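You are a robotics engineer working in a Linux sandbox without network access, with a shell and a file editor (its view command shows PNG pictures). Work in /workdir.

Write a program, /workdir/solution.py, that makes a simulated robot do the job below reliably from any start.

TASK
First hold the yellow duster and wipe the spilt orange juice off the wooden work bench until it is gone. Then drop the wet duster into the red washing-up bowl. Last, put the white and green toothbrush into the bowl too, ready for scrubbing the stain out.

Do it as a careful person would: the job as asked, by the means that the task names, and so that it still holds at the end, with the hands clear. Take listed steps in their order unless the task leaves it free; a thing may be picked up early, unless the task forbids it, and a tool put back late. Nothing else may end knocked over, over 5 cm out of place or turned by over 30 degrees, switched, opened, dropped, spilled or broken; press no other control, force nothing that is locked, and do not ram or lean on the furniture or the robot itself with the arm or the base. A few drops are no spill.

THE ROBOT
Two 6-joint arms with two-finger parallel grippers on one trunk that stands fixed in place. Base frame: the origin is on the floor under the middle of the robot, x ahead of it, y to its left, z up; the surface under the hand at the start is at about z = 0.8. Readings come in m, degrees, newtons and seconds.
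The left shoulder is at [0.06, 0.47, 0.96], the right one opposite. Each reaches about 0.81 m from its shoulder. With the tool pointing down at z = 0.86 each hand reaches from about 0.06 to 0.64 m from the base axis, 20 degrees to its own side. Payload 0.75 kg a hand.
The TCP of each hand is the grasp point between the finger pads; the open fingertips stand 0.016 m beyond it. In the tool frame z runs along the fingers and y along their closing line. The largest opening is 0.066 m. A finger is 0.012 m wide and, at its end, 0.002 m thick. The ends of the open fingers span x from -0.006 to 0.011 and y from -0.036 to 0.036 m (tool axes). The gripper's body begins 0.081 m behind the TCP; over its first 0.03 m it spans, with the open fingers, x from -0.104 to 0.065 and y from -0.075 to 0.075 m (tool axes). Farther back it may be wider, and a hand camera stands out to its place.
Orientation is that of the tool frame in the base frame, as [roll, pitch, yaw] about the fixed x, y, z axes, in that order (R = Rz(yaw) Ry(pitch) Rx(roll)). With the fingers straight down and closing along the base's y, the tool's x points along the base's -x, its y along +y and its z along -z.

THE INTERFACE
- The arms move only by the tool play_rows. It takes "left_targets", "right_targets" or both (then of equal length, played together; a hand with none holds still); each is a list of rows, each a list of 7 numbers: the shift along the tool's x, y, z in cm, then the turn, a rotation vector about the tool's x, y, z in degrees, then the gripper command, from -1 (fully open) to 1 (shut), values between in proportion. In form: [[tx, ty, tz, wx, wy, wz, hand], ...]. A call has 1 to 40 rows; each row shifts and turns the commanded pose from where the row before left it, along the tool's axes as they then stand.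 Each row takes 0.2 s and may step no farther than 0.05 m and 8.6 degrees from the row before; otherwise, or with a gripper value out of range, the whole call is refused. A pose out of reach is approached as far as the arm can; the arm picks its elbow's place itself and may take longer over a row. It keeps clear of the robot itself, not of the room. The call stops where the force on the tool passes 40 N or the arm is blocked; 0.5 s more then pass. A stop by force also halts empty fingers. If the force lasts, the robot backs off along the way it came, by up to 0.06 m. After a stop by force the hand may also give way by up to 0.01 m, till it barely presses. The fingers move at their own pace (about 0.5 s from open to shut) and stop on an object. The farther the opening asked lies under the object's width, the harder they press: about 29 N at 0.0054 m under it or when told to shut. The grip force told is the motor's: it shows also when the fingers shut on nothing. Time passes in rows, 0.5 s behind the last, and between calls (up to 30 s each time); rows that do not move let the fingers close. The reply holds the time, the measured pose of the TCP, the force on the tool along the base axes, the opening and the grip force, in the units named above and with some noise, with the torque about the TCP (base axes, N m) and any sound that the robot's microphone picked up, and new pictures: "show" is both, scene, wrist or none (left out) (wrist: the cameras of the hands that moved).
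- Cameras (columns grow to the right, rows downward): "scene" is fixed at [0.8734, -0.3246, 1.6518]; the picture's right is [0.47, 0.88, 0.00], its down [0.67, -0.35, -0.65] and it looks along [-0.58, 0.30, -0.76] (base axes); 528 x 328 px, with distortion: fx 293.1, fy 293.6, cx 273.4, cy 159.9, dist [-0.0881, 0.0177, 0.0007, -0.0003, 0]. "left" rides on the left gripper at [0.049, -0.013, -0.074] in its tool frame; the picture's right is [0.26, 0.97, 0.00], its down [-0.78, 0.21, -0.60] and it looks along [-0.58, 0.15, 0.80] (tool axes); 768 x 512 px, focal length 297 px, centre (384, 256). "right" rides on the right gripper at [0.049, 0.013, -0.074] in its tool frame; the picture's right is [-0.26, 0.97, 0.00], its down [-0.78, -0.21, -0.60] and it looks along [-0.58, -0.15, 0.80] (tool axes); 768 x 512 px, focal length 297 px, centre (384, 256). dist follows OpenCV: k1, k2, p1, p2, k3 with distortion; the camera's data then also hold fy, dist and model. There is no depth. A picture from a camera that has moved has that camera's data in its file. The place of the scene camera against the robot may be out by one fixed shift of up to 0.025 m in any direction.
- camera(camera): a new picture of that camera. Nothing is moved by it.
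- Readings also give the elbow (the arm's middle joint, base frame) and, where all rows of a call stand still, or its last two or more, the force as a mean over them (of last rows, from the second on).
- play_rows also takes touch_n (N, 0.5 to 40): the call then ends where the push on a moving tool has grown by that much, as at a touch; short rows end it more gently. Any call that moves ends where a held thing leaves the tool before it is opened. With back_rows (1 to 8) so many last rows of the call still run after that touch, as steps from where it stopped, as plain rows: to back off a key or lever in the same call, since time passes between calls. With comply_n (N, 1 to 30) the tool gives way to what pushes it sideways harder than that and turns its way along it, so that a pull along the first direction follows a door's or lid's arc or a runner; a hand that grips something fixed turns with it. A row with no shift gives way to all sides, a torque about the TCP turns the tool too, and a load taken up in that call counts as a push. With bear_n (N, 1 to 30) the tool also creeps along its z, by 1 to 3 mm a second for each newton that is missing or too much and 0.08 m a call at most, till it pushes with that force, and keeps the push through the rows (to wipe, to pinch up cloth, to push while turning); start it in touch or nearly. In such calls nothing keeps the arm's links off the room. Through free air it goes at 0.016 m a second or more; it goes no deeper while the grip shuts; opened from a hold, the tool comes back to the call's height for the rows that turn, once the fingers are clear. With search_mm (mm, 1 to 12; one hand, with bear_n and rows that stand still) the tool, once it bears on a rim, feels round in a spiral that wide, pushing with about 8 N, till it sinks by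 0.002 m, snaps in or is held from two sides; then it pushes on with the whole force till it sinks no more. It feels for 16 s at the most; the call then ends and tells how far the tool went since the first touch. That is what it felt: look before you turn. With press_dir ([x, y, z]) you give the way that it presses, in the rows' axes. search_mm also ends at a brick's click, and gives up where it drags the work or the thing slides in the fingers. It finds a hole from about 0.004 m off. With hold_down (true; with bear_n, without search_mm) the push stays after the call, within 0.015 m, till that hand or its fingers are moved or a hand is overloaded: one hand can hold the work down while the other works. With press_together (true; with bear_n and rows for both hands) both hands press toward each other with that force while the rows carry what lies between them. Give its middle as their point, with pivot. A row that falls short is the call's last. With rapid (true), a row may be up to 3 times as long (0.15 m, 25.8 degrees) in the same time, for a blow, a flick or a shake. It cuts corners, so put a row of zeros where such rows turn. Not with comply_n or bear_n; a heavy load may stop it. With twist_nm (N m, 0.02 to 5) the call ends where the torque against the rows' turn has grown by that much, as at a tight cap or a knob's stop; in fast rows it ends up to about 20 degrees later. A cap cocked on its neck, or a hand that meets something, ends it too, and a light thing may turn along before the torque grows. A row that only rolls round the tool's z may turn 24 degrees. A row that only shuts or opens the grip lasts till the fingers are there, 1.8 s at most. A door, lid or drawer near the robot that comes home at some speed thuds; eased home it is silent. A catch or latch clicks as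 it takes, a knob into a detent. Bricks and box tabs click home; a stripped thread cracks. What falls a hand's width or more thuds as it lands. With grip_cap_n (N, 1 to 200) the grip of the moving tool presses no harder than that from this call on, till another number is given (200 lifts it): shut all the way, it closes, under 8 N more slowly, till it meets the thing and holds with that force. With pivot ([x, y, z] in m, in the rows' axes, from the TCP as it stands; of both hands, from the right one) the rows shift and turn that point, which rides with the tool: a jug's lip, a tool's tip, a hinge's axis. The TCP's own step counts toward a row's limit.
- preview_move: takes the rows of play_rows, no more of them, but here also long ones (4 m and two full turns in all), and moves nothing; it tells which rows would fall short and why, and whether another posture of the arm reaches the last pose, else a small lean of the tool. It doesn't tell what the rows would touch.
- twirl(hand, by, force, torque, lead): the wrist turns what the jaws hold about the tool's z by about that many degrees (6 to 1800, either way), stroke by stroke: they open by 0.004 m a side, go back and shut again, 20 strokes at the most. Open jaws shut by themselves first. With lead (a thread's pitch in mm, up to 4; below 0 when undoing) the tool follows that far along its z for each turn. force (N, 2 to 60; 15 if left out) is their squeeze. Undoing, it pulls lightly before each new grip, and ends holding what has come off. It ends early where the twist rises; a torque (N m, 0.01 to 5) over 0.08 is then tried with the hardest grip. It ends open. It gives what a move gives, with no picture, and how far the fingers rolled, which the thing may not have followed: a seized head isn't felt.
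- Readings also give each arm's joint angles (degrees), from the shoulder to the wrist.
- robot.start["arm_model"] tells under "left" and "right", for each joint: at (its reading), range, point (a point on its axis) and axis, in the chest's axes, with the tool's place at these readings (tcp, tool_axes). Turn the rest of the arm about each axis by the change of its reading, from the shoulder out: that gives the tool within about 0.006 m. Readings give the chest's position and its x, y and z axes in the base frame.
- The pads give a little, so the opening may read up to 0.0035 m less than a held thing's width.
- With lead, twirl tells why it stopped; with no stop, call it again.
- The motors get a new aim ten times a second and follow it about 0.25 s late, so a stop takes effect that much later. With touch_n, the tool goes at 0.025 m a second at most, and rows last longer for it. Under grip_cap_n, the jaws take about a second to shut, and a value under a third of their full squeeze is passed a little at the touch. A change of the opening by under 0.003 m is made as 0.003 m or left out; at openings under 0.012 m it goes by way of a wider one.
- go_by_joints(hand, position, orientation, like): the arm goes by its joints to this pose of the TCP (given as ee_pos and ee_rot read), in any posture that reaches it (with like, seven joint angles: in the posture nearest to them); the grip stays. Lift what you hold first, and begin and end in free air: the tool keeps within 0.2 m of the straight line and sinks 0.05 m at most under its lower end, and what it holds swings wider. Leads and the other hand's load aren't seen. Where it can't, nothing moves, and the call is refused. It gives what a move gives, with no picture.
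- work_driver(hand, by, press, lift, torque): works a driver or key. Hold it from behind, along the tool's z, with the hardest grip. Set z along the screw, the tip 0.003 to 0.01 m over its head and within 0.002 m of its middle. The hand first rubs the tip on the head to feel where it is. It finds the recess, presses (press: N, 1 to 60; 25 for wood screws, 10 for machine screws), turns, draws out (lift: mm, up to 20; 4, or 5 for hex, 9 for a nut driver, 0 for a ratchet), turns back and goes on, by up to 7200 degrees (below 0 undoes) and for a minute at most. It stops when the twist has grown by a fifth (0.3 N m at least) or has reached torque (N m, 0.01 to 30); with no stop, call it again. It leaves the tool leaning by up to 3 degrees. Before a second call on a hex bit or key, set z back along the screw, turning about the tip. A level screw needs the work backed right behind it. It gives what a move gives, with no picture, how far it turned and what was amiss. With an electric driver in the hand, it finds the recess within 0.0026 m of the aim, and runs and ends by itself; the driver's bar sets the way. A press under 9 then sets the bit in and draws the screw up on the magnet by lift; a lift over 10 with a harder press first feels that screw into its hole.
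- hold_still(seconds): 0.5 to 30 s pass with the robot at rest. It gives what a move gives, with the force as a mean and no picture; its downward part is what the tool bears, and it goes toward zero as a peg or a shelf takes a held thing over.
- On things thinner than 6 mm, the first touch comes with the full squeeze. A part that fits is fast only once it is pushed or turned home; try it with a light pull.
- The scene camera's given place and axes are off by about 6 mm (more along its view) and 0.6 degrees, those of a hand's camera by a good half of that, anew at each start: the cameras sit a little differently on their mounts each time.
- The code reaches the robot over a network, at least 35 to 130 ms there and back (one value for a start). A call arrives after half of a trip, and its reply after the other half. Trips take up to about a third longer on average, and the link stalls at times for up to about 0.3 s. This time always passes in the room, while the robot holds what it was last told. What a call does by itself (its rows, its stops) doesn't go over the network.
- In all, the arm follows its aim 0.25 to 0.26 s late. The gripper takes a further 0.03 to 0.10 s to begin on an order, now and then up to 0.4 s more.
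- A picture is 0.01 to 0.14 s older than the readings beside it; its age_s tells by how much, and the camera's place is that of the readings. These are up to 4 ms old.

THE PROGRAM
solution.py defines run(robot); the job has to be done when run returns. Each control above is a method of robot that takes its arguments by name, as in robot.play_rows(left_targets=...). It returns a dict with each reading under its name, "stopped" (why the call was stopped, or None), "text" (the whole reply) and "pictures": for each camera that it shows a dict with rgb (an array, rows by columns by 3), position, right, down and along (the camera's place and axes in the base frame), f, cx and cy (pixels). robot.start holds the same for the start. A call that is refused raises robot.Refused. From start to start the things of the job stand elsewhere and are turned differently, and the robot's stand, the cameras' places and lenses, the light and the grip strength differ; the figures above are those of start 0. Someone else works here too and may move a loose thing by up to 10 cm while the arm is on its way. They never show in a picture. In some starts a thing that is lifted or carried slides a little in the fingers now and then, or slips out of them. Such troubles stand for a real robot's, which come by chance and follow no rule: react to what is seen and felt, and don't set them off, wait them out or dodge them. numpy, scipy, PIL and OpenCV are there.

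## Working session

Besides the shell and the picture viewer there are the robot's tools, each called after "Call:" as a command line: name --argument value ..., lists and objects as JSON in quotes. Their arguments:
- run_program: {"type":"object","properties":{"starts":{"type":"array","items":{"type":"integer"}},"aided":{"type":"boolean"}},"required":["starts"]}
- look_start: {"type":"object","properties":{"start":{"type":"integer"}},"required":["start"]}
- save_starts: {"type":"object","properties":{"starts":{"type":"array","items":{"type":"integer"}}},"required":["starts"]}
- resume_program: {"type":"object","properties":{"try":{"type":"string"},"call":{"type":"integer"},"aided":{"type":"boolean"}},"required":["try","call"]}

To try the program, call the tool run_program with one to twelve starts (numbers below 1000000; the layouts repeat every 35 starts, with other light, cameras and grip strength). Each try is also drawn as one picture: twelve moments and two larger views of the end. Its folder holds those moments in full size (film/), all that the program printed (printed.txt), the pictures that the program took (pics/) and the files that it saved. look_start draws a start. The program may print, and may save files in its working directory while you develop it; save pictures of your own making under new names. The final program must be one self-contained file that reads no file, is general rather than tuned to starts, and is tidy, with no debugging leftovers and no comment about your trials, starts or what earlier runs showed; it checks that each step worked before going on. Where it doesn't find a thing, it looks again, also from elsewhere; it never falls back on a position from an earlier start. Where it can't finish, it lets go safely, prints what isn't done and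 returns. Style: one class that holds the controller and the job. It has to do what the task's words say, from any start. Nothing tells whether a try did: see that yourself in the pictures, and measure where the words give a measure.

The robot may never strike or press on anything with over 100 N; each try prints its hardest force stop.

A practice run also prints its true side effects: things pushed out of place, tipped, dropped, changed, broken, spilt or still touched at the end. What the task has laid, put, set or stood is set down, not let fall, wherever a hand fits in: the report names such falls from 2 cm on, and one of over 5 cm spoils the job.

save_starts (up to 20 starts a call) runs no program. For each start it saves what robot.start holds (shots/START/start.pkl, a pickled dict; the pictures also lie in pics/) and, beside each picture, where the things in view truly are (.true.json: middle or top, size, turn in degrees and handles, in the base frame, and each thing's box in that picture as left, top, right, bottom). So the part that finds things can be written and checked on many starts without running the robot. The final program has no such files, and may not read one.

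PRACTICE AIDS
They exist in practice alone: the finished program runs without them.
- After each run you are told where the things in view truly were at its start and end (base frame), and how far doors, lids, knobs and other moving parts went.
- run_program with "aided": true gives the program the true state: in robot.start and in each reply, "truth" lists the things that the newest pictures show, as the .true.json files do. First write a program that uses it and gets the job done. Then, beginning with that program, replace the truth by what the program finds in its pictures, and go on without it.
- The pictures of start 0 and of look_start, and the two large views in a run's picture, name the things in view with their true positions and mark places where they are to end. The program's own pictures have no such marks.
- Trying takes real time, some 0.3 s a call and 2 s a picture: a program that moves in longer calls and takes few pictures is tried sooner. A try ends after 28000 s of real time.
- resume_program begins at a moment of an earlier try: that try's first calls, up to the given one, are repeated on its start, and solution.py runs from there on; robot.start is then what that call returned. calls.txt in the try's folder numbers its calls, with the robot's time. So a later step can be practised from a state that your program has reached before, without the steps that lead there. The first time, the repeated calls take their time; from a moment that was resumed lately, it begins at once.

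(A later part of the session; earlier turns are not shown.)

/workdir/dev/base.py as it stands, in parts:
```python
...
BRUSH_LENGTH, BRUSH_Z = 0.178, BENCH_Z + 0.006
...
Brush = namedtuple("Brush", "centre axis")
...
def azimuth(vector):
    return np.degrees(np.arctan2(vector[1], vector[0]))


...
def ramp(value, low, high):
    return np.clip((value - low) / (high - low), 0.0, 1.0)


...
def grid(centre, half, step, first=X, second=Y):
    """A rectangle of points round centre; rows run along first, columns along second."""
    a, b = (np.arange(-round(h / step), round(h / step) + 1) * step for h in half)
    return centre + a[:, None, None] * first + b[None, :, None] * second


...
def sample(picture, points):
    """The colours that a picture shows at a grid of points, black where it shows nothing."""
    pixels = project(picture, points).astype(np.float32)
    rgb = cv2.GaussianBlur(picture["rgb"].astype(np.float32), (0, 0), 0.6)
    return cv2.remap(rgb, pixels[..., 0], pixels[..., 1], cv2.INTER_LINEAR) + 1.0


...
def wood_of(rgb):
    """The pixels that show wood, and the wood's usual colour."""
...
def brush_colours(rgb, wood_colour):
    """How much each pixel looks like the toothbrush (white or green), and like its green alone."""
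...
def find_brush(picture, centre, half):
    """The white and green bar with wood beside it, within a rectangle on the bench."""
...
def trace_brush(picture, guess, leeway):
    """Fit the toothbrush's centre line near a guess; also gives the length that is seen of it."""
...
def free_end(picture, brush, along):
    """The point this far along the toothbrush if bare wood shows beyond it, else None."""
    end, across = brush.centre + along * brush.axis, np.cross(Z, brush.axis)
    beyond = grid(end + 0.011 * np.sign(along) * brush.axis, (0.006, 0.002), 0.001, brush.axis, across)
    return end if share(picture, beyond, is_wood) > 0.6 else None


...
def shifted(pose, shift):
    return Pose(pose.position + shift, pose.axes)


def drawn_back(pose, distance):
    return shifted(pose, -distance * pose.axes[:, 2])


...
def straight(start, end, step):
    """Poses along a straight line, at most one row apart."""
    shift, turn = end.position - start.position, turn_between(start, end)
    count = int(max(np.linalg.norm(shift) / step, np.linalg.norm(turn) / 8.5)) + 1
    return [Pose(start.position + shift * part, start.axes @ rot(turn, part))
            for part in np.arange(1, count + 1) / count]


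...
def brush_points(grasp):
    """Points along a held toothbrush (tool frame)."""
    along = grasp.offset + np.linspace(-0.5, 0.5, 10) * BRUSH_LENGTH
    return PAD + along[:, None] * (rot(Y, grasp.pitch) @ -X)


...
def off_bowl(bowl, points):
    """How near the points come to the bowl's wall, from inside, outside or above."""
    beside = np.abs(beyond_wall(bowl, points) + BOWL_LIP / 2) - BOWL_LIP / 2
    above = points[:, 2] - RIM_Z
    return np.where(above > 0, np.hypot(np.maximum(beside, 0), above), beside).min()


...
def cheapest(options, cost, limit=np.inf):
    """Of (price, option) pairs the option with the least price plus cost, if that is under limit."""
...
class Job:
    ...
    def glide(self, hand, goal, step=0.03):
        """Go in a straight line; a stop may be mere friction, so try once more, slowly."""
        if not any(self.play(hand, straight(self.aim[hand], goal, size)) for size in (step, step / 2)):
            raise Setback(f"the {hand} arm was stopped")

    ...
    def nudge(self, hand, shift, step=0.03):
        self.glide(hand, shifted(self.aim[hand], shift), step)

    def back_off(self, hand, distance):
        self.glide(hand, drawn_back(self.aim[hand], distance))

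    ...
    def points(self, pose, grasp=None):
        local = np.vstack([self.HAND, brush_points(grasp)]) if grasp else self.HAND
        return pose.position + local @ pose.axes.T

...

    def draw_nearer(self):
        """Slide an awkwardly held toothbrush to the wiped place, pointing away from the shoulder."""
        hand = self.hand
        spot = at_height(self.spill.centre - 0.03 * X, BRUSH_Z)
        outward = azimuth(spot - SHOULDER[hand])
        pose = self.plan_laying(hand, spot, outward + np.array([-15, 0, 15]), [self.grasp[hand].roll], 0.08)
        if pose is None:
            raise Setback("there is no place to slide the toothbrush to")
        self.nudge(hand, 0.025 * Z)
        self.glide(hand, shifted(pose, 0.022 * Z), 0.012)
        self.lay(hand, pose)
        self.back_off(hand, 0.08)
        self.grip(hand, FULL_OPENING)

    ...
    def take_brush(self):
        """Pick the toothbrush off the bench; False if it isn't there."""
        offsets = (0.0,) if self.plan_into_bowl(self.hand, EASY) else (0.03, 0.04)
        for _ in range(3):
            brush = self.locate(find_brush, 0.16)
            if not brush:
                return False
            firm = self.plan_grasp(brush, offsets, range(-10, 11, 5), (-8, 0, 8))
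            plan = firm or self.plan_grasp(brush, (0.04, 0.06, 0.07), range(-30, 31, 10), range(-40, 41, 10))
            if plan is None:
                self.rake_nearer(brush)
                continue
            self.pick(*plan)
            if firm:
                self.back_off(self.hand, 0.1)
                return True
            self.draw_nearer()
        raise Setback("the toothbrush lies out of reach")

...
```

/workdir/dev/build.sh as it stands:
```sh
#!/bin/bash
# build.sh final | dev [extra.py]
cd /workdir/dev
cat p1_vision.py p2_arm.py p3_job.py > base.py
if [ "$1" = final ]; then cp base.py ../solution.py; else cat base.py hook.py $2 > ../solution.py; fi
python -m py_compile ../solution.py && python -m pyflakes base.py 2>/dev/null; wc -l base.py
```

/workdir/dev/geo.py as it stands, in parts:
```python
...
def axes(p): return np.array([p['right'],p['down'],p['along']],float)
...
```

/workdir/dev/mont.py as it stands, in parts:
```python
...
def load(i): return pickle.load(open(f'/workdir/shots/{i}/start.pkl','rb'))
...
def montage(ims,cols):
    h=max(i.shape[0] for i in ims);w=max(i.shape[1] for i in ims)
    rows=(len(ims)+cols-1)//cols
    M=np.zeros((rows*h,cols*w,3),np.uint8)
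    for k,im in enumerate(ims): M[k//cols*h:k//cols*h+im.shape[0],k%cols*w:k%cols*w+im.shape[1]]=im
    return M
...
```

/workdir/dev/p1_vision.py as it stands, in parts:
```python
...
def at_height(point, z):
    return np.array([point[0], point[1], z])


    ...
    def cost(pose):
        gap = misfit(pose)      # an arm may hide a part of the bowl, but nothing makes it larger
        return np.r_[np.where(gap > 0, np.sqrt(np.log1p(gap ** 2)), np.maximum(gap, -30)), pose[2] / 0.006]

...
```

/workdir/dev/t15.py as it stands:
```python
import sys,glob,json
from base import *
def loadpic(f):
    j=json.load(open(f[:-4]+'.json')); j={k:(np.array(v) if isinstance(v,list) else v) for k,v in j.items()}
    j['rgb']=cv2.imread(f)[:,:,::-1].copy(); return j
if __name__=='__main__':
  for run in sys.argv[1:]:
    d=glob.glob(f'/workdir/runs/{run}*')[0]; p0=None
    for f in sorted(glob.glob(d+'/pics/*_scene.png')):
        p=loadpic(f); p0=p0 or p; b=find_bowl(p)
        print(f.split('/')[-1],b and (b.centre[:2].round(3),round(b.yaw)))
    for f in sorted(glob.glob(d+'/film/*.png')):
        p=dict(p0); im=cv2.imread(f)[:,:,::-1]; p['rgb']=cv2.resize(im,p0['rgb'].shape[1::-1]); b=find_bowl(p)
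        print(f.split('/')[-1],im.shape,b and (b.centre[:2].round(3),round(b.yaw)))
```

```bash
cd /workdir/dev && cp p3_job.py p3_job.v3 && cp ../solution.py final_v2.py && python - <<'E'
s=open('p3_job.py').read()
old='''    def draw_nearer(self):'''
new='''    def lift_brush(self):
        """Bring the toothbrush in from the bench's edge, toward the wiped place, before raising it."""
        hand = self.hand
        self.nudge(hand, 0.025 * Z)
        low = shifted(self.aim[hand], 0.02 * Z)
        way = at_height(self.spill.centre - low.position, 0.0)
        options = [(part + (1 - part) * abs(way[1]) / 0.03, shifted(low, part * way))
                   for part in np.linspace(0, 1, 9)]
        inside = cheapest(options, lambda pose: self.cost(
            hand, [*straight(low, pose, 0.05), drawn_back(pose, 0.06)], self.grasp[hand]))
        self.glide(hand, inside or low, 0.02)
        self.back_off(hand, 0.06)

    def draw_nearer(self):'''
assert s.count(old)==1; s=s.replace(old,new)
old='''                self.back_off(self.hand, 0.1)
                return True'''
new='''                self.lift_brush()
                return True'''
assert s.count(old)==1; s=s.replace(old,new)
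open('p3_job.py','w').write(s)
E
cat p1_vision.py p2_arm.py p3_job.py > base.py; cat mock.py
```

```text
import sys,time,base
from base import *
from mont import truth,load
VERB=len(sys.argv)>1
class Mock:
    class Refused(Exception): pass
    def __init__(s,i):
        s.start=dict(load(i)); s.T={t['name']:t for t in truth(i)}; s.t=0; s.calls=0; s.pics=0
        s.cmd={h:Pose(np.array(s.start[h+'_ee_pos']),Rotation.from_euler('xyz',s.start[h+'_ee_rot'],degrees=True).as_matrix()) for h in SHOULDER}
        s.w={h:0.066 for h in SHOULDER}; s.D=at_height(s.T['yellow duster']['centre'],DUSTER_Z)
        b=s.T['washing up bowl']; s.B=Bowl(at_height(b['centre'],0.8),b['yaw']); t=s.T['old toothbrush']; s.br=Brush(at_height(t['centre'],BRUSH_Z),rot(Z,t['yaw'])@X)
        s.dropped=False; s.wiped=False; s.minroom=(9,''); s.minb=(999,''); s.minw=(999,''); s.hh=9; s.notes=[]; s.top={}; s.cl=9
    def camera(s,camera): s.pics+=1; return {'pictures':{camera:{'position':np.zeros(3)}}}
    def play_rows(s,**k):
        h='left' if 'left_targets' in k else 'right'; rows=k[h+'_targets']; assert 1<=len(rows)<=40
        f=sys._getframe(1); n=[]
        while f: n.append(f.f_code.co_name); f=f.f_back
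        wh=[x for x in n if x not in('play','glide','travel','<genexpr>','nudge','grip','settle','back_off','touch_down')][0]
        for r in rows:
            assert np.linalg.norm(r[:3])<=5 and np.linalg.norm(r[3:6])<=8.6 and abs(r[6])<=1
            p=s.cmd[h]; p=s.cmd[h]=Pose(p.position+p.axes@r[:3]/100,p.axes@rot(r[3:6],1)); s.t+=0.2
            pts=p.position+Job.HAND@p.axes.T; s.minroom=min(s.minroom,(round(off_bowl(s.B,pts),3),wh)); q=joints_at(h,p)
            
            s.top[wh]=max(s.top.get(wh,0),p.position[2])
            if wh=='release_over_bowl': s.cl=min(s.cl,off_bowl(s.B,grid(p.position-DUSTER_HANG*Z,(0.04,0.04),0.02).reshape(-1,3)))
            if 0 and q[2]<32: print(wh,n[:5],p.position.round(3),q.round(),j.aim[h].position.round(3))
            s.minb=min(s.minb,(round(q[2]),wh)); s.minw=min(s.minw,(round(q[4]),wh))
            o=s.cmd[OTHER[h]]
            if np.linalg.norm(o.position-p.position)<0.3:
                from scipy.spatial import cKDTree
                s.hh=min(s.hh,cKDTree(pts).query(o.position+Job.HAND@o.axes.T)[0].min())
        if 'bear_n' in k: s.cmd[h]=Pose(at_height(p.position,s.floor(p)-0.008),p.axes)
        g=rows[-1][6]; w=0.033*(1-g); s.w[h]=max(w,0.011); s.t+=0.5; s.calls+=1
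        if wh=='wipe': s.wiped=True
        if wh=='release_over_bowl' and g<0: s.notes.append(f'drop{np.linalg.norm((p.position+p.axes@PAD-s.B.centre)[:2]):.3f}@{p.position[2]:.2f}')
        if wh=='lay' and g<0 and 'draw_nearer' in n: s.br=Brush(at_height(p.position+p.axes@brush_points(s.g).mean(0),BRUSH_Z),rot(Z,azimuth(p.axes[:,1])-90)@X); s.notes.append('DRAG')
        if wh=='pick' and g==1: s.g=sys._getframe(3).f_locals.get('grasp'); s.notes.append(str(tuple(s.g)))
        if wh=='hand_over' and g==1 and len(rows)==2 and h=='left': s.notes.append(f'H{(p.position-s.D).round(2)}')
        o={'stopped':None,'text':''}
        for h in SHOULDER:
            p=s.cmd[h]; o[h+'_ee_pos']=at_height(p.position,max(p.position[2],s.floor(p))); o[h+'_ee_rot']=Rotation.from_matrix(p.axes).as_euler('xyz',degrees=True); o[h+'_width']=s.w[h]
        return o
    def floor(s,p): return 0.8+(0.007 if beyond_wall(s.B,p.position)[0]<0 else 0)-0.016*p.axes[2,2]+0.011*abs(p.axes[2,0])
def patch(c,r):
    P=grid(c,(r,r),0.003).reshape(-1,3); P=P[np.linalg.norm(P-c,axis=1)<r]; return Patch(c,P,3.14*r*r)
for i in (map(int,sys.argv[1:]) if sys.argv[1:] else range(35)):
    m=Mock(i)
    base.find_bowl=lambda p,g=None:m.B
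    base.find_duster=lambda *a:patch(m.D,0.08)
    base.find_spill=lambda *a:None if m.wiped else patch(at_height(m.D+[0.238,-0.012,0],0.8),0.046)
    base.find_offered_brush=lambda *a:None
    base.free_end=lambda *a:None
    base.find_brush=lambda *a:m.br
    base.trace_brush=lambda p,g,l:(g,0.178)
    base.share=lambda p,pts,t:0.0 if pts.shape[0]==1 else 1.0
    base.duster_in_bowl=lambda *a:(True,[]); base.brush_in_bowl=lambda *a:True
    out=[]; base.print=out.append
    W=[]; ch=cheapest
    def ch2(o,c,l=np.inf):
        r=ch(o,c,l)
        if sys._getframe(1).f_code.co_name=='wipe' and r: W.append((round(np.ptp([p.position[1] for p in r[1:]]),3),round(np.ptp([p.position[0] for p in r[1:]]),3),round(c(r),1),round(min(off_bowl(m.B,p.position+Job.HAND@p.axes.T) for p in r),3)))
        return r
    base.cheapest=ch2
    t0=time.time(); j=Job(m); j.run()
    print(i,f'{m.minroom[0]}{m.minroom[1][:5]} hh{m.hh:.3f}',*(map(float,W[0]) if W else ['NO WIPE']),[o for o in out if not o.startswith('Done')][:2] or '')
```

```bash
cd /workdir/dev && python - <<'E'
s=open('mock.py').read()
s=s.replace("            s.top[wh]=max(","""            if h in j.grasp:
                c=p.position+p.axes@brush_points(j.grasp[h]).mean(0); e=c[1]-(s.D[1]-0.157); ex=c[0]-(s.D[0]-0.09)
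                if c[2]>0.86: s.edge=min(s.edge,(round(float(e),3),wh,round(float(c[2]),2))); s.edgex=min(s.edgex,(round(float(ex),2),wh))
                s.carry+=1; s.broom=min(s.broom,(round(float(off_bowl(s.B,j.points(p,j.grasp[h]))),3),wh))
            s.top[wh]=max(""")
s=s.replace("s.cl=9\n","s.cl=9; s.edge=(9,); s.edgex=(9,); s.carry=0; s.broom=(9,)\n",1)
s=s.replace("    print(i,f'{m.minroom[0]}","    print(i,'edge0',round(m.T['old toothbrush']['centre'][1]-m.D[1]+0.157,3),m.edge,m.edgex,m.carry,m.broom,[o for o in out if not o.startswith('Done')][:2] or '')\n    if 0: print(i,f'{m.minroom[0]}")
open('mock2.py','w').write(s)
E
nproc; for k in 0 9 18 27; do python mock2.py $(seq $k $((k+8<34?k+8:34))) > m_$k.txt 2>&1 & done; wait; cat m_0.txt m_9.txt m_18.txt m_27.txt
```

```text
2
0 edge0 0.06 (0.105, 'hand_over', 0.91) (0.12, 'put_brush_in_bowl') 90 (0.025, 'lay') 
1 edge0 0.056 (0.083, 'hand_over', 1.07) (0.13, 'put_brush_in_bowl') 95 (0.025, 'lay') 
2 edge0 0.105 (0.082, 'hand_over', 1.05) (0.2, 'lay') 66 (0.026, 'lay') 
3 edge0 0.052 (0.082, 'hand_over', 1.07) (0.1, 'hand_over') 81 (0.025, 'lay') 
4 edge0 0.074 (0.107, 'hand_over', 1.05) (0.17, 'hand_over') 64 (0.026, 'lay') 
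5 edge0 0.044 (0.08, 'hand_over', 0.93) (0.1, 'hand_over') 78 (0.02, 'lay') 
6 edge0 0.087 (0.085, 'hand_over', 1.07) (0.12, 'put_brush_in_bowl') 110 (0.023, 'lay') 
7 edge0 0.024 (0.085, 'hand_over', 1.05) (0.2, 'lay') 61 (0.026, 'lay') 
8 edge0 0.082 (0.082, 'hand_over', 1.05) (0.15, 'put_brush_in_bowl') 88 (0.026, 'lay') 
9 edge0 0.075 (0.065, 'hand_over', 0.9) (0.1, 'hand_over') 69 (0.026, 'lay') 
10 edge0 0.067 (0.085, 'hand_over', 0.9) (0.13, 'hand_over') 70 (0.026, 'lay') 
11 edge0 0.068 (0.109, 'hand_over', 1.05) (0.13, 'hand_over') 91 (0.026, 'lay') 
12 edge0 0.083 (0.108, 'hand_over', 1.05) (0.17, 'hand_over') 63 (0.026, 'lay') 
13 edge0 0.055 (0.082, 'hand_over', 1.05) (0.2, 'lay') 69 (0.026, 'lay') 
14 edge0 0.036 (0.11, 'hand_over', 1.05) (0.11, 'put_brush_in_bowl') 91 (0.025, 'lay') 
15 edge0 0.118 (0.079, 'hand_over', 1.14) (0.2, 'lay') 78 (0.026, 'lay') 
16 edge0 0.061 (0.082, 'hand_over', 0.9) (0.2, 'lay') 66 (0.026, 'lay') 
17 edge0 0.035 (0.075, 'hand_over', 0.89) (0.17, 'hand_over') 64 (0.026, 'lay') 
18 edge0 0.05 (0.108, 'hand_over', 1.05) (0.16, 'put_brush_in_bowl') 94 (0.026, 'lay') 
19 edge0 0.136 (0.08, 'hand_over', 1.14) (0.2, 'lay') 70 (0.026, 'lay') 
20 edge0 0.017 (0.117, 'hand_over', 0.92) (0.13, 'hand_over') 81 (0.025, 'lay') 
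21 edge0 0.044 (0.085, 'hand_over', 1.05) (0.2, 'lay') 61 (0.026, 'lay') 
22 edge0 0.054 (0.082, 'hand_over', 1.03) (0.1, 'hand_over') 81 (0.021, 'lay') 
23 edge0 0.048 (0.085, 'hand_over', 1.05) (0.2, 'lay') 60 (0.026, 'lay') 
24 edge0 0.021 (0.11, 'hand_over', 1.07) (0.1, 'hand_over') 82 (0.026, 'lay') 
25 edge0 0.148 (0.152, 'lift_brush', 0.87) (0.18, 'put_brush_in_bowl') 71 (0.033, 'lay') 
26 edge0 0.009 (0.109, 'hand_over', 1.05) (0.16, 'put_brush_in_bowl') 79 (0.024, 'lay') 
27 edge0 0.071 (0.085, 'hand_over', 1.05) (0.2, 'lay') 59 (0.026, 'lay') 
28 edge0 0.069 (0.082, 'hand_over', 1.05) (0.18, 'hand_over') 80 (0.023, 'lay') 
29 edge0 0.048 (0.133, 'hand_over', 0.91) (0.15, 'put_brush_in_bowl') 84 (0.026, 'lay') 
30 edge0 0.143 (0.082, 'hand_over', 1.05) (0.2, 'lay') 60 (0.026, 'lay') 
31 edge0 0.125 (0.128, 'hand_over', 1.11) (0.13, 'hand_over') 75 (0.026, 'lay') 
32 edge0 0.069 (0.108, 'hand_over', 1.05) (0.12, 'put_brush_in_bowl') 88 (0.025, 'lay') 
33 edge0 0.111 (0.082, 'hand_over', 1.05) (0.2, 'lay') 62 (0.026, 'lay') 
34 edge0 0.08 (0.08, 'hand_over', 0.9) (0.2, 'lay') 63 (0.026, 'lay') 
```

```bash
cd /workdir/dev && ./build.sh final && md5sum ../solution.py && awk 'length>120' ../solution.py | wc -l
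```

```text
1247 base.py
f7761f7641eedc34a5599ea1a4235f2c  ../solution.py
0
```

Call:
run_program --starts '[1251,1245,1232,1249,1242,1239,1286,1246,1230,1280,1258,1321]'

```text
start 1251: the program ran to its end; ended at 174 s after 110 calls; force stops 0; side effects: none; picture: runs/029_start1251/film.png
truly, at the start (base frame, m): yellow duster middle [0.291, -0.093, 0.814], its own corners [[0.394, -0.061, 0.802], [0.368, -0.13, 0.81], [0.176, -0.159, 0.788], [0.276, 0.003, 0.801]], 32% lying open; washing up bowl middle [0.397, 0.164, 0.875], turned -2.0 degrees; old toothbrush middle [0.645, -0.241, 0.808], turned -175.0 degrees; clothes peg middle [0.27, 0.41, 0.805], turned -111.0 degrees
truly, at the end (base frame, m): yellow duster middle [0.399, 0.168, 0.826], its own corners [[0.424, 0.155, 0.805], [0.405, 0.182, 0.805], [0.347, 0.13, 0.805], [0.361, 0.251, 0.808]], 22% lying open; washing up bowl middle [0.397, 0.164, 0.875], turned -2.0 degrees; old toothbrush middle [0.39, 0.131, 0.851], turned -39.0 degrees
truly, parts that move: left bench drawer slides from 0 (shut) to 320 (open) mm: 0 at the start, 0 to 0 on the way, 0 at the end; middle bench drawer slides from 0 (shut) to 320 (open) mm: 0 at the start, 0 to 0 on the way, 0 at the end
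Done: wipe up the juice
Done: drop the duster into the bowl
Done: put the toothbrush into the bowl

start 1245: the program ran to its end; ended at 152 s after 97 calls; force stops 0; side effects: none; picture: runs/029_start1245/film.png
truly, at the start (base frame, m): yellow duster middle [0.291, -0.193, 0.814], its own corners [[0.394, -0.161, 0.802], [0.368, -0.23, 0.81], [0.176, -0.259, 0.788], [0.276, -0.097, 0.801]], 32% lying open; washing up bowl middle [0.462, 0.06, 0.875], turned 2.0 degrees; old toothbrush middle [0.467, -0.333, 0.808], turned 9.0 degrees; clothes peg middle [0.27, 0.31, 0.805], turned -111.0 degrees; clothes peg middle [0.34, 0.306, 0.805], turned -103.0 degrees; clothes peg middle [0.41, 0.302, 0.805], turned -75.0 degrees
truly, at the end (base frame, m): yellow duster middle [0.462, 0.073, 0.822], its own corners [[0.458, 0.022, 0.808], [0.474, 0.134, 0.805], [0.393, -0.024, 0.812], [0.446, 0.177, 0.817]], 24% lying open; washing up bowl middle [0.462, 0.06, 0.875], turned 2.0 degrees; old toothbrush middle [0.447, 0.049, 0.851], turned 1.0 degrees; clothes peg middle [0.27, 0.31, 0.805], turned -111.0 degrees; clothes peg middle [0.34, 0.306, 0.805], turned -103.0 degrees; clothes peg middle [0.41, 0.302, 0.805], turned -75.0 degrees
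truly, parts that move: left bench drawer slides from 0 (shut) to 320 (open) mm: 0 at the start, 0 to 0 on the way, 0 at the end; middle bench drawer slides from 0 (shut) to 320 (open) mm: 0 at the start, 0 to 0 on the way, 0 at the end
Done: wipe up the juice
Done: drop the duster into the bowl
Done: put the toothbrush into the bowl

start 1232: the program ran to its end; ended at 181 s after 108 calls; force stops 0; side effects: none; picture: runs/029_start1232/film.png
truly, at the start (base frame, m): yellow duster middle [0.291, -0.093, 0.814], its own corners [[0.394, -0.061, 0.802], [0.368, -0.13, 0.81], [0.176, -0.159, 0.788], [0.276, 0.003, 0.801]], 32% lying open; washing up bowl middle [0.42, 0.17, 0.875], turned -90.0 degrees; old toothbrush middle [0.485, -0.226, 0.808], turned 15.0 degrees
truly, at the end (base frame, m): yellow duster middle [0.404, 0.176, 0.822], its own corners [[0.429, 0.126, 0.827], [0.372, 0.178, 0.807], [0.331, 0.078, 0.813], [0.354, 0.271, 0.807]], 25% lying open; washing up bowl middle [0.42, 0.17, 0.875], turned -90.0 degrees; old toothbrush middle [0.44, 0.171, 0.851], turned 129.0 degrees; clothes peg middle [0.27, 0.41, 0.805], turned -111.0 degrees; clothes peg middle [0.34, 0.406, 0.805], turned -103.0 degrees; clothes peg middle [0.41, 0.402, 0.805], turned -75.0 degrees
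truly, parts that move: left bench drawer slides from 0 (shut) to 320 (open) mm: 0 at the start, 0 to 0 on the way, 0 at the end
Done: wipe up the juice
Done: drop the duster into the bowl
Done: put the toothbrush into the bowl

start 1249: the program ran to its end; ended at 163 s after 108 calls; force stops 0; side effects: none; picture: runs/029_start1249/film.png
truly, at the start (base frame, m): yellow duster middle [0.341, -0.143, 0.814], its own corners [[0.444, -0.111, 0.802], [0.418, -0.18, 0.81], [0.226, -0.209, 0.788], [0.326, -0.047, 0.801]], 32% lying open; washing up bowl middle [0.495, 0.133, 0.875], turned 0.0 degrees; old toothbrush middle [0.525, -0.279, 0.808], turned -6.0 degrees; clothes peg middle [0.32, 0.36, 0.805], turned -111.0 degrees; clothes peg middle [0.39, 0.356, 0.805], turned -103.0 degrees
truly, at the end (base frame, m): yellow duster middle [0.473, 0.172, 0.827], its own corners [[0.515, 0.173, 0.805], [0.509, 0.147, 0.807], [0.426, 0.091, 0.805], [0.392, 0.218, 0.809]], 21% lying open; washing up bowl middle [0.495, 0.133, 0.875], turned 0.0 degrees; old toothbrush middle [0.497, 0.116, 0.85], turned 178.0 degrees; clothes peg middle [0.32, 0.36, 0.805], turned -111.0 degrees; clothes peg middle [0.39, 0.356, 0.805], turned -103.0 degrees; clothes peg middle [0.46, 0.352, 0.805], turned -75.0 degrees
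truly, parts that move: left bench drawer slides from 0 (shut) to 320 (open) mm: 0 at the start, 0 to 0 on the way, 0 at the end; middle bench drawer slides from 0 (shut) to 320 (open) mm: 0 at the start, 0 to 0 on the way, 0 at the end
Done: wipe up the juice
Done: drop the duster into the bowl
Done: put the toothbrush into the bowl

start 1242: the program ran to its end; ended at 171 s after 108 calls; force stops 0; side effects: none; picture: runs/029_start1242/film.png
truly, at the start (base frame, m): yellow duster middle [0.291, -0.143, 0.814], its own corners [[0.394, -0.111, 0.802], [0.368, -0.18, 0.81], [0.176, -0.209, 0.788], [0.276, -0.047, 0.801]], 32% lying open; washing up bowl middle [0.42, 0.12, 0.875], turned -90.0 degrees; old toothbrush middle [0.637, -0.265, 0.808], turned -29.0 degrees; clothes peg middle [0.27, 0.36, 0.805], turned -111.0 degrees
truly, at the end (base frame, m): yellow duster middle [0.415, 0.126, 0.824], its own corners [[0.466, 0.088, 0.826], [0.436, 0.072, 0.815], [0.363, 0.031, 0.809], [0.409, 0.186, 0.807]], 24% lying open; washing up bowl middle [0.42, 0.12, 0.875], turned -90.0 degrees; old toothbrush middle [0.438, 0.112, 0.853], turned 112.0 degrees
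truly, parts that move: left bench drawer slides from 0 (shut) to 320 (open) mm: 0 at the start, 0 to 0 on the way, 0 at the end; middle bench drawer slides from 0 (shut) to 320 (open) mm: 0 at the start, 0 to 0 on the way, 0 at the end
Done: wipe up the juice
Done: drop the duster into the bowl
Done: put the toothbrush into the bowl

start 1239: the program ran to its end; ended at 174 s after 112 calls; force stops 0; side effects: none; picture: runs/029_start1239/film.png
truly, at the start (base frame, m): yellow duster middle [0.291, -0.143, 0.814], its own corners [[0.394, -0.111, 0.802], [0.368, -0.18, 0.81], [0.176, -0.209, 0.788], [0.276, -0.047, 0.801]], 32% lying open; washing up bowl middle [0.374, 0.12, 0.875], turned 3.0 degrees; old toothbrush middle [0.572, -0.264, 0.808], turned -169.0 degrees; clothes peg middle [0.27, 0.36, 0.805], turned -111.0 degrees; clothes peg middle [0.34, 0.356, 0.805], turned -103.0 degrees; clothes peg middle [0.41, 0.352, 0.805], turned -75.0 degrees
truly, at the end (base frame, m): washing up bowl middle [0.374, 0.12, 0.875], turned 3.0 degrees; old toothbrush middle [0.348, 0.135, 0.852], turned 51.0 degrees; clothes peg middle [0.27, 0.36, 0.805], turned -111.0 degrees; clothes peg middle [0.34, 0.356, 0.805], turned -103.0 degrees; clothes peg middle [0.41, 0.352, 0.805], turned -75.0 degrees
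truly, parts that move: left bench drawer slides from 0 (shut) to 320 (open) mm: 0 at the start, 0 to 0 on the way, 0 at the end; middle bench drawer slides from 0 (shut) to 320 (open) mm: 0 at the start, 0 to 0 on the way, 0 at the end
Done: wipe up the juice
Done: drop the duster into the bowl
Done: put the toothbrush into the bowl

start 1286: the program ran to its end; ended at 186 s after 150 calls; force stops 0; side effects: none; picture: runs/029_start1286/film.png
truly, at the start (base frame, m): yellow duster middle [0.291, -0.093, 0.814], its own corners [[0.394, -0.061, 0.802], [0.368, -0.13, 0.81], [0.176, -0.159, 0.788], [0.276, 0.003, 0.801]], 32% lying open; washing up bowl middle [0.397, 0.164, 0.875], turned -2.0 degrees; old toothbrush middle [0.645, -0.241, 0.808], turned -175.0 degrees; clothes peg middle [0.27, 0.41, 0.805], turned -111.0 degrees; clothes peg middle [0.34, 0.406, 0.805], turned -103.0 degrees
truly, at the end (base frame, m): yellow duster middle [0.395, 0.168, 0.825], its own corners [[0.429, 0.141, 0.805], [0.406, 0.149, 0.819], [0.363, 0.133, 0.805], [0.355, 0.256, 0.808]], 23% lying open; washing up bowl middle [0.397, 0.164, 0.875], turned -2.0 degrees; old toothbrush middle [0.645, -0.241, 0.808], turned -175.0 degrees; clothes peg middle [0.27, 0.41, 0.805], turned -111.0 degrees; clothes peg middle [0.34, 0.406, 0.805], turned -103.0 degrees; clothes peg middle [0.41, 0.402, 0.805], turned -75.0 degrees
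truly, parts that move: left bench drawer slides from 0 (shut) to 320 (open) mm: 0 at the start, 0 to 0 on the way, 0 at the end; middle bench drawer slides from 0 (shut) to 320 (open) mm: 0 at the start, 0 to 0 on the way, 0 at the end
Done: wipe up the juice
Done: drop the duster into the bowl
Setback: the toothbrush is no longer where it was seen
Setback: the toothbrush is no longer where it was seen
Setback: the toothbrush is no longer where it was seen
Setback: the toothbrush is no longer where it was seen
Setback: the toothbrush is no longer where it was seen
Setback: the toothbrush is no longer where it was seen
NOT done: put the toothbrush into the bowl

start 1246: the program ran to its end; ended at 178 s after 111 calls; force stops 0; side effects: none; picture: runs/029_start1246/film.png
truly, at the start (base frame, m): yellow duster middle [0.291, -0.093, 0.814], its own corners [[0.394, -0.061, 0.802], [0.368, -0.13, 0.81], [0.176, -0.159, 0.788], [0.276, 0.003, 0.801]], 32% lying open; washing up bowl middle [0.42, 0.17, 0.875], turned -90.0 degrees; old toothbrush middle [0.504, -0.206, 0.808], turned -180.0 degrees; clothes peg middle [0.27, 0.41, 0.805], turned -111.0 degrees
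truly, at the end (base frame, m): washing up bowl middle [0.42, 0.17, 0.875], turned -90.0 degrees; old toothbrush middle [0.418, 0.156, 0.851], turned -114.0 degrees
truly, parts that move: left bench drawer slides from 0 (shut) to 320 (open) mm: 0 at the start, 0 to 0 on the way, 0 at the end
Done: wipe up the juice
Done: drop the duster into the bowl
Done: put the toothbrush into the bowl

start 1230: the program ran to its end; ended at 171 s after 108 calls; force stops 0; side effects: none; picture: runs/029_start1230/film.png
truly, at the start (base frame, m): yellow duster middle [0.341, -0.143, 0.814], its own corners [[0.444, -0.111, 0.802], [0.418, -0.18, 0.81], [0.226, -0.209, 0.788], [0.326, -0.047, 0.801]], 32% lying open; washing up bowl middle [0.572, 0.108, 0.875], turned -179.0 degrees; old toothbrush middle [0.665, -0.256, 0.808], turned -2.0 degrees; clothes peg middle [0.32, 0.36, 0.805], turned -111.0 degrees; clothes peg middle [0.39, 0.356, 0.805], turned -103.0 degrees
truly, at the end (base frame, m): yellow duster middle [0.578, 0.057, 0.824], its own corners [[0.612, -0.006, 0.824], [0.55, 0.039, 0.805], [0.488, -0.007, 0.809], [0.561, 0.144, 0.806]], 25% lying open; washing up bowl middle [0.572, 0.108, 0.875], turned -179.0 degrees; old toothbrush middle [0.565, 0.068, 0.852], turned 171.0 degrees; clothes peg middle [0.32, 0.36, 0.805], turned -111.0 degrees; clothes peg middle [0.39, 0.356, 0.805], turned -103.0 degrees; clothes peg middle [0.46, 0.352, 0.805], turned -75.0 degrees
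truly, parts that move: middle bench drawer slides from 0 (shut) to 320 (open) mm: 0 at the start, 0 to 0 on the way, 0 at the end; left bench drawer slides from 0 (shut) to 320 (open) mm: 0 at the start, 0 to 0 on the way, 0 at the end
Done: wipe up the juice
Done: drop the duster into the bowl
Done: put the toothbrush into the bowl

start 1280: the program ran to its end; ended at 172 s after 109 calls; force stops 0; side effects: none; picture: runs/029_start1280/film.png
truly, at the start (base frame, m): yellow duster middle [0.291, -0.193, 0.814], its own corners [[0.394, -0.161, 0.802], [0.368, -0.23, 0.81], [0.176, -0.259, 0.788], [0.276, -0.097, 0.801]], 32% lying open; washing up bowl middle [0.462, 0.06, 0.875], turned 2.0 degrees; old toothbrush middle [0.467, -0.333, 0.808], turned 9.0 degrees; clothes peg middle [0.27, 0.31, 0.805], turned -111.0 degrees; clothes peg middle [0.34, 0.306, 0.805], turned -103.0 degrees; clothes peg middle [0.41, 0.302, 0.805], turned -75.0 degrees
truly, at the end (base frame, m): yellow duster middle [0.461, 0.072, 0.824], its own corners [[0.504, -0.003, 0.808], [0.464, 0.041, 0.806], [0.393, 0.021, 0.805], [0.466, 0.171, 0.807]], 25% lying open; washing up bowl middle [0.462, 0.06, 0.875], turned 2.0 degrees; old toothbrush middle [0.457, 0.059, 0.852], turned 180.0 degrees; clothes peg middle [0.27, 0.31, 0.805], turned -111.0 degrees; clothes peg middle [0.34, 0.306, 0.805], turned -103.0 degrees; clothes peg middle [0.41, 0.302, 0.805], turned -75.0 degrees
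truly, parts that move: left bench drawer slides from 0 (shut) to 320 (open) mm: 0 at the start, 0 to 0 on the way, 0 at the end
Done: wipe up the juice
Done: drop the duster into the bowl
Done: put the toothbrush into the bowl

start 1258: the program ran to its end; ended at 232 s after 149 calls; force stops 0; side effects: none; picture: runs/029_start1258/film.png
truly, at the start (base frame, m): yellow duster middle [0.291, -0.093, 0.814], its own corners [[0.394, -0.061, 0.802], [0.368, -0.13, 0.81], [0.176, -0.159, 0.788], [0.276, 0.003, 0.801]], 32% lying open; washing up bowl middle [0.42, 0.17, 0.875], turned -90.0 degrees; old toothbrush middle [0.634, -0.139, 0.808], turned 75.0 degrees; clothes peg middle [0.27, 0.41, 0.805], turned -111.0 degrees
truly, at the end (base frame, m): yellow duster middle [0.415, 0.16, 0.825], its own corners [[0.44, 0.104, 0.806], [0.413, 0.165, 0.805], [0.366, 0.072, 0.823], [0.406, 0.251, 0.807]], 22% lying open; washing up bowl middle [0.42, 0.17, 0.875], turned -90.0 degrees; old toothbrush middle [0.399, 0.159, 0.85], turned 62.0 degrees; clothes peg middle [0.41, 0.402, 0.805], turned -75.0 degrees
truly, parts that move: left bench drawer slides from 0 (shut) to 320 (open) mm: 0 at the start, 0 to 0 on the way, 0 at the end; middle bench drawer slides from 0 (shut) to 320 (open) mm: 0 at the start, 0 to 0 on the way, 0 at the end
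Done: wipe up the juice
Done: drop the duster into the bowl
Setback: the toothbrush is no longer where it was seen
Done: put the toothbrush into the bowl

start 1321: the program ran to its end; ended at 175 s after 112 calls; force stops 0; side effects: none; picture: runs/029_start1321/film.png
truly, at the start (base frame, m): yellow duster middle [0.291, -0.093, 0.814], its own corners [[0.394, -0.061, 0.802], [0.368, -0.13, 0.81], [0.176, -0.159, 0.788], [0.276, 0.003, 0.801]], 32% lying open; washing up bowl middle [0.397, 0.164, 0.875], turned -2.0 degrees; old toothbrush middle [0.645, -0.241, 0.808], turned -175.0 degrees; clothes peg middle [0.27, 0.41, 0.805], turned -111.0 degrees
truly, at the end (base frame, m): yellow duster middle [0.4, 0.166, 0.824], its own corners [[0.428, 0.133, 0.809], [0.418, 0.186, 0.812], [0.358, 0.083, 0.805], [0.369, 0.264, 0.816]], 25% lying open; washing up bowl middle [0.397, 0.164, 0.875], turned -2.0 degrees; old toothbrush middle [0.392, 0.139, 0.851], turned -38.0 degrees
truly, parts that move: left bench drawer slides from 0 (shut) to 320 (open) mm: 0 at the start, 0 to 0 on the way, 0 at the end; middle bench drawer slides from 0 (shut) to 320 (open) mm: 0 at the start, 0 to 0 on the way, 0 at the end
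Done: wipe up the juice
Done: drop the duster into the bowl
Done: put the toothbrush into the bowl
```

```bash
cd /workdir/dev && md5sum ../solution.py && ls ../runs/029_start1286/pics/*.png | xargs -n1 basename | tr '\n' ' ' && cat > t22.py <<'E'
import cv2,glob,json,sys
from mont import montage
d='/workdir/runs/029_start1286/pics/'
fs=[f for f in sorted(glob.glob(d+'*_right.png')) if int(f.split('/')[-1][:3])>76][:6]
ims=[]
for f in fs:
    im=cv2.resize(cv2.imread(f),(640,427)); n=f.split('/')[-1]
    cv2.putText(im,n,(3,18),0,0.6,(0,255,0),2); ims.append(im)
    print(n,json.load(open(f[:-4]+'.json'))['position'])
cv2.imwrite('s.png',montage(ims,3))
E
python t22.py
```

```text
f7761f7641eedc34a5599ea1a4235f2c  ../solution.py
000_left.png 000_right.png 000_scene.png 002_scene.png 003_scene.png 005_right.png 008_right.png 010_right.png 012_right.png 015_right.png 016_scene.png 018_right.png 022_right.png 029_scene.png 047_scene.png 067_right.png 068_scene.png 072_scene.png 075_right.png 076_scene.png 077_scene.png 079_right.png 082_right.png 084_right.png 086_right.png 092_scene.png 093_scene.png 095_right.png 097_right.png 100_right.png 102_right.png 107_scene.png 108_scene.png 110_right.png 112_right.png 114_right.png 117_right.png 122_scene.png 123_scene.png 125_right.png 127_right.png 129_right.png 132_right.png 137_scene.png 138_scene.png 140_right.png 142_right.png 144_right.png 146_right.png 152_scene.png 153_scene.png 155_right.png 157_right.png 159_right.png 161_right.png 079_right.png [0.5367, -0.2813, 0.9771]
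082_right.png [0.512, -0.2831, 0.9771]
084_right.png [0.5112, -0.2342, 0.9438]
086_right.png [0.5234, -0.2308, 0.8993]
095_right.png [0.5354, -0.2813, 0.9764]
097_right.png [0.5111, -0.2837, 0.9768]
```

View /workdir/dev/s.png

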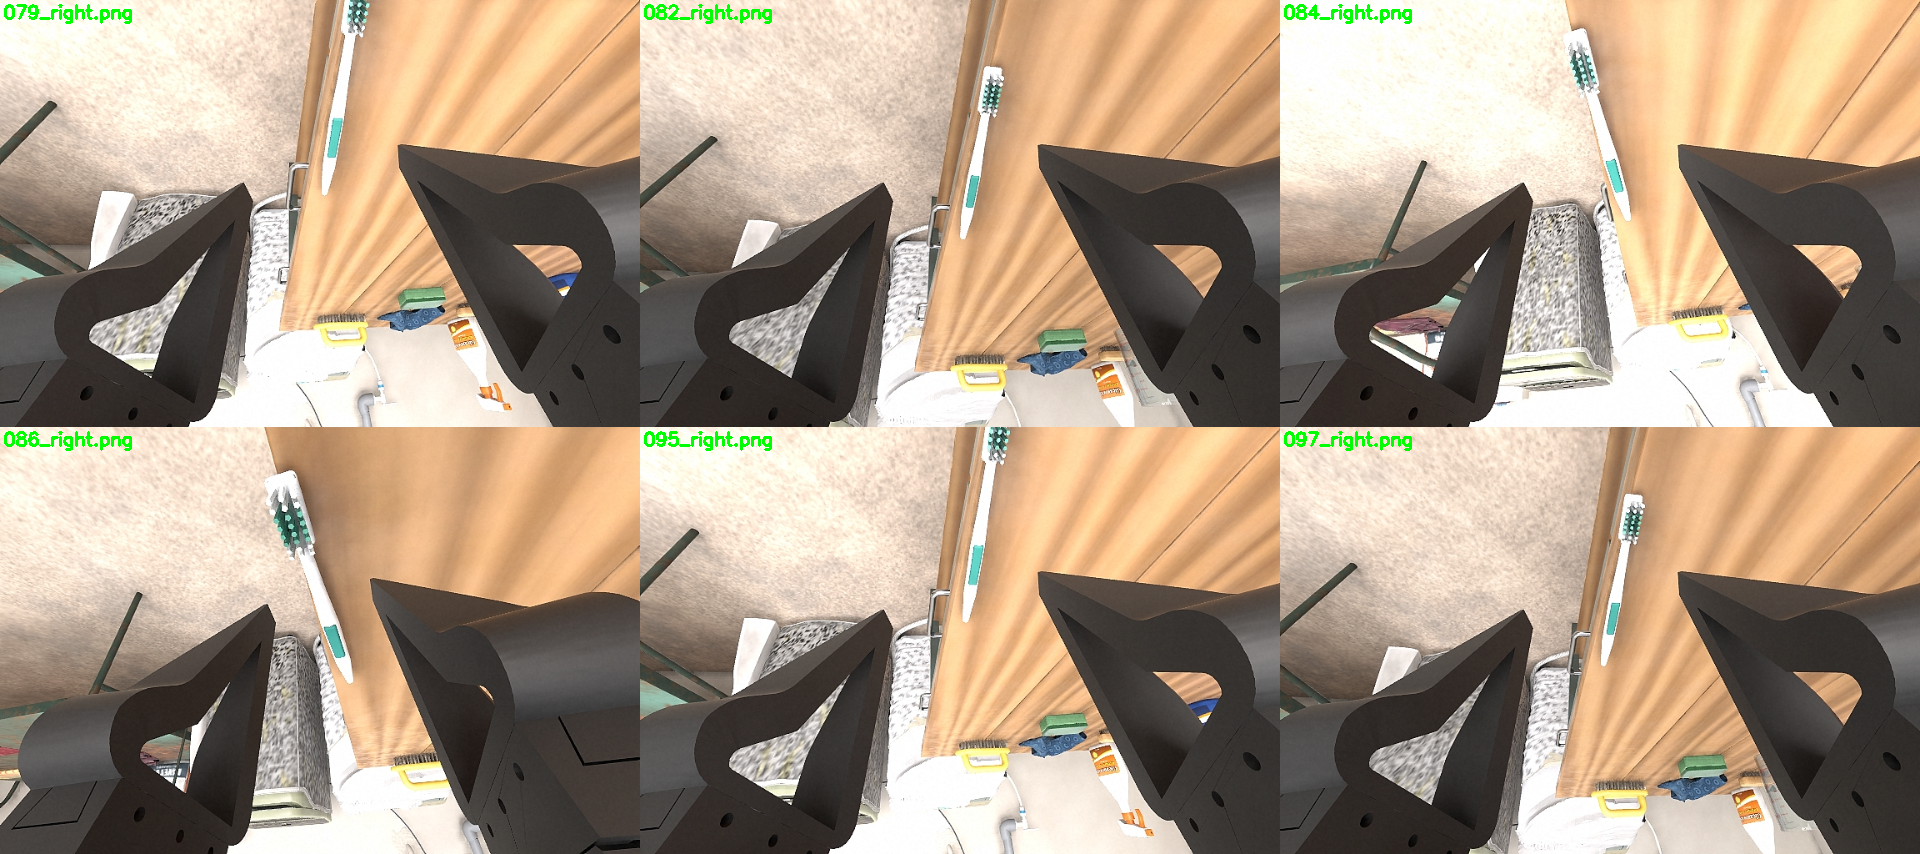

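```bash
cd /workdir/dev && cat > t23.py <<'E'
import sys,glob
from base import *
from t15 import loadpic
def tr(d,name,brush,leeway):
    picture=loadpic(d+name+'_right.png')
    r=trace_brush(picture,brush,leeway)
    if r is None: print('  ',name,'None'); return brush
    seen,length=r
    near, far = (free_end(picture, seen, side * length / 2) for side in (-1, 1))
    known = (brush.centre - seen.centre) @ seen.axis
    middle = known if near is None else (BRUSH_LENGTH - length) / 2
    centre = seen.centre + middle * seen.axis
    print('  ',name,'len',round(length,3),'near',near is not None,'far',None if far is None else far[:2].round(3),'known',round(known,3),'centre',centre[:2].round(4),round(azimuth(seen.axis),1))
    return Brush(centre,seen.axis)
CASES=[('029_start1286',['082','084','086']),('029_start1286',['097','100','102']),('029_start1286',['112','114','117']),('028_start1216',['080','083','085']),('028_start1216',['093','095','097','104'])]
for run,names in CASES:
    d=f'/workdir/runs/{run}/pics/'
    b=find_brush(loadpic(d+names[0]+'_right.png'),np.array([0.6,-0.24,0.8]),(0.19,0.17))
    if b.axis[0]<0: b=Brush(b.centre,-b.axis)
    print(run,names[0],b.centre[:2].round(4),round(azimuth(b.axis),1))
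    for n,l in zip(names[1:],(0.03,0.015,0.012)): b=tr(d,n,b,l)
E
python t23.py
cat > t24.py <<'E'
from base import *
from t15 import loadpic
ims=[]
for run,n in [('029_start1286','082'),('029_start1286','084'),('029_start1286','086'),('028_start1216','083'),('028_start1216','085'),('028_start1216','104')]:
    picture=loadpic(f'/workdir/runs/{run}/pics/{n}_right.png'); guess=Brush(np.array([0.64,-0.245,BRUSH_Z]),X); leeway=0.015
    step, across = 0.001, np.cross(Z, guess.axis)
    points = grid(guess.centre, (0.13, leeway + 0.03), step, guess.axis, across)
    rgb = sample(picture, points); wood, wc = wood_of(rgb); body,green = brush_colours(rgb, wc)
    blue = cv2.blur((np.log(rgb[..., 2]) + 0.7 * body).astype(np.float32), (3, 5))
    sides = [np.roll(blue, shift, axis=1) for shift in (-12, 12)]
    ridge = body * ramp(blue - np.maximum(*sides), 0.0, 0.5)
    g=lambda a:np.repeat((255*np.clip(a,0,1))[...,None],3,2)
    ims.append(np.hstack([rgb[...,::-1],g(body),g(ridge)]))
im=np.vstack([np.hstack(ims[:3]),np.hstack(ims[3:])]).clip(0,255).astype(np.uint8)
cv2.imwrite('s.png',cv2.resize(im,None,fx=2,fy=2))
E
python t24.py
```

```text
029_start1286 082 [ 0.6435 -0.247 ] 0.2
   084 len 0.142 near False far [ 0.731 -0.243] known -0.017 centre [ 0.6435 -0.2434] 0.2
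   086 len 0.171 near True far None known -0.034 centre [ 0.6795 -0.2552] -10.0
029_start1286 097 [ 0.6435 -0.2469] 0.3
   100 len 0.144 near False far [ 0.731 -0.243] known -0.016 centre [ 0.6435 -0.2437] 0.3
   102 len 0.156 near True far None known -0.041 centre [ 0.6943 -0.2562] -11.0
029_start1286 112 [ 0.6435 -0.2467] 0.2
   114 len 0.144 near False far [ 0.731 -0.243] known -0.016 centre [ 0.6435 -0.244 ] 0.4
   117 len 0.158 near True far None known -0.04 centre [ 0.6924 -0.2567] -11.1
028_start1216 080 [ 0.64   -0.2527] 0.6
   083 len 0.173 near False far [ 0.729 -0.247] known -0.002 centre [ 0.64   -0.2478] 0.5
   085 None
028_start1216 093 [ 0.6255 -0.2532] 0.7
   095 len 0.175 near False far [ 0.728 -0.249] known -0.015 centre [ 0.6255 -0.2495] 0.5
   097 len 0.141 near False far [ 0.726 -0.246] known -0.031 centre [ 0.6254 -0.2484] 1.2
   104 len 0.154 near False far None known -0.042 centre [ 0.625 -0.251] -9.6
```

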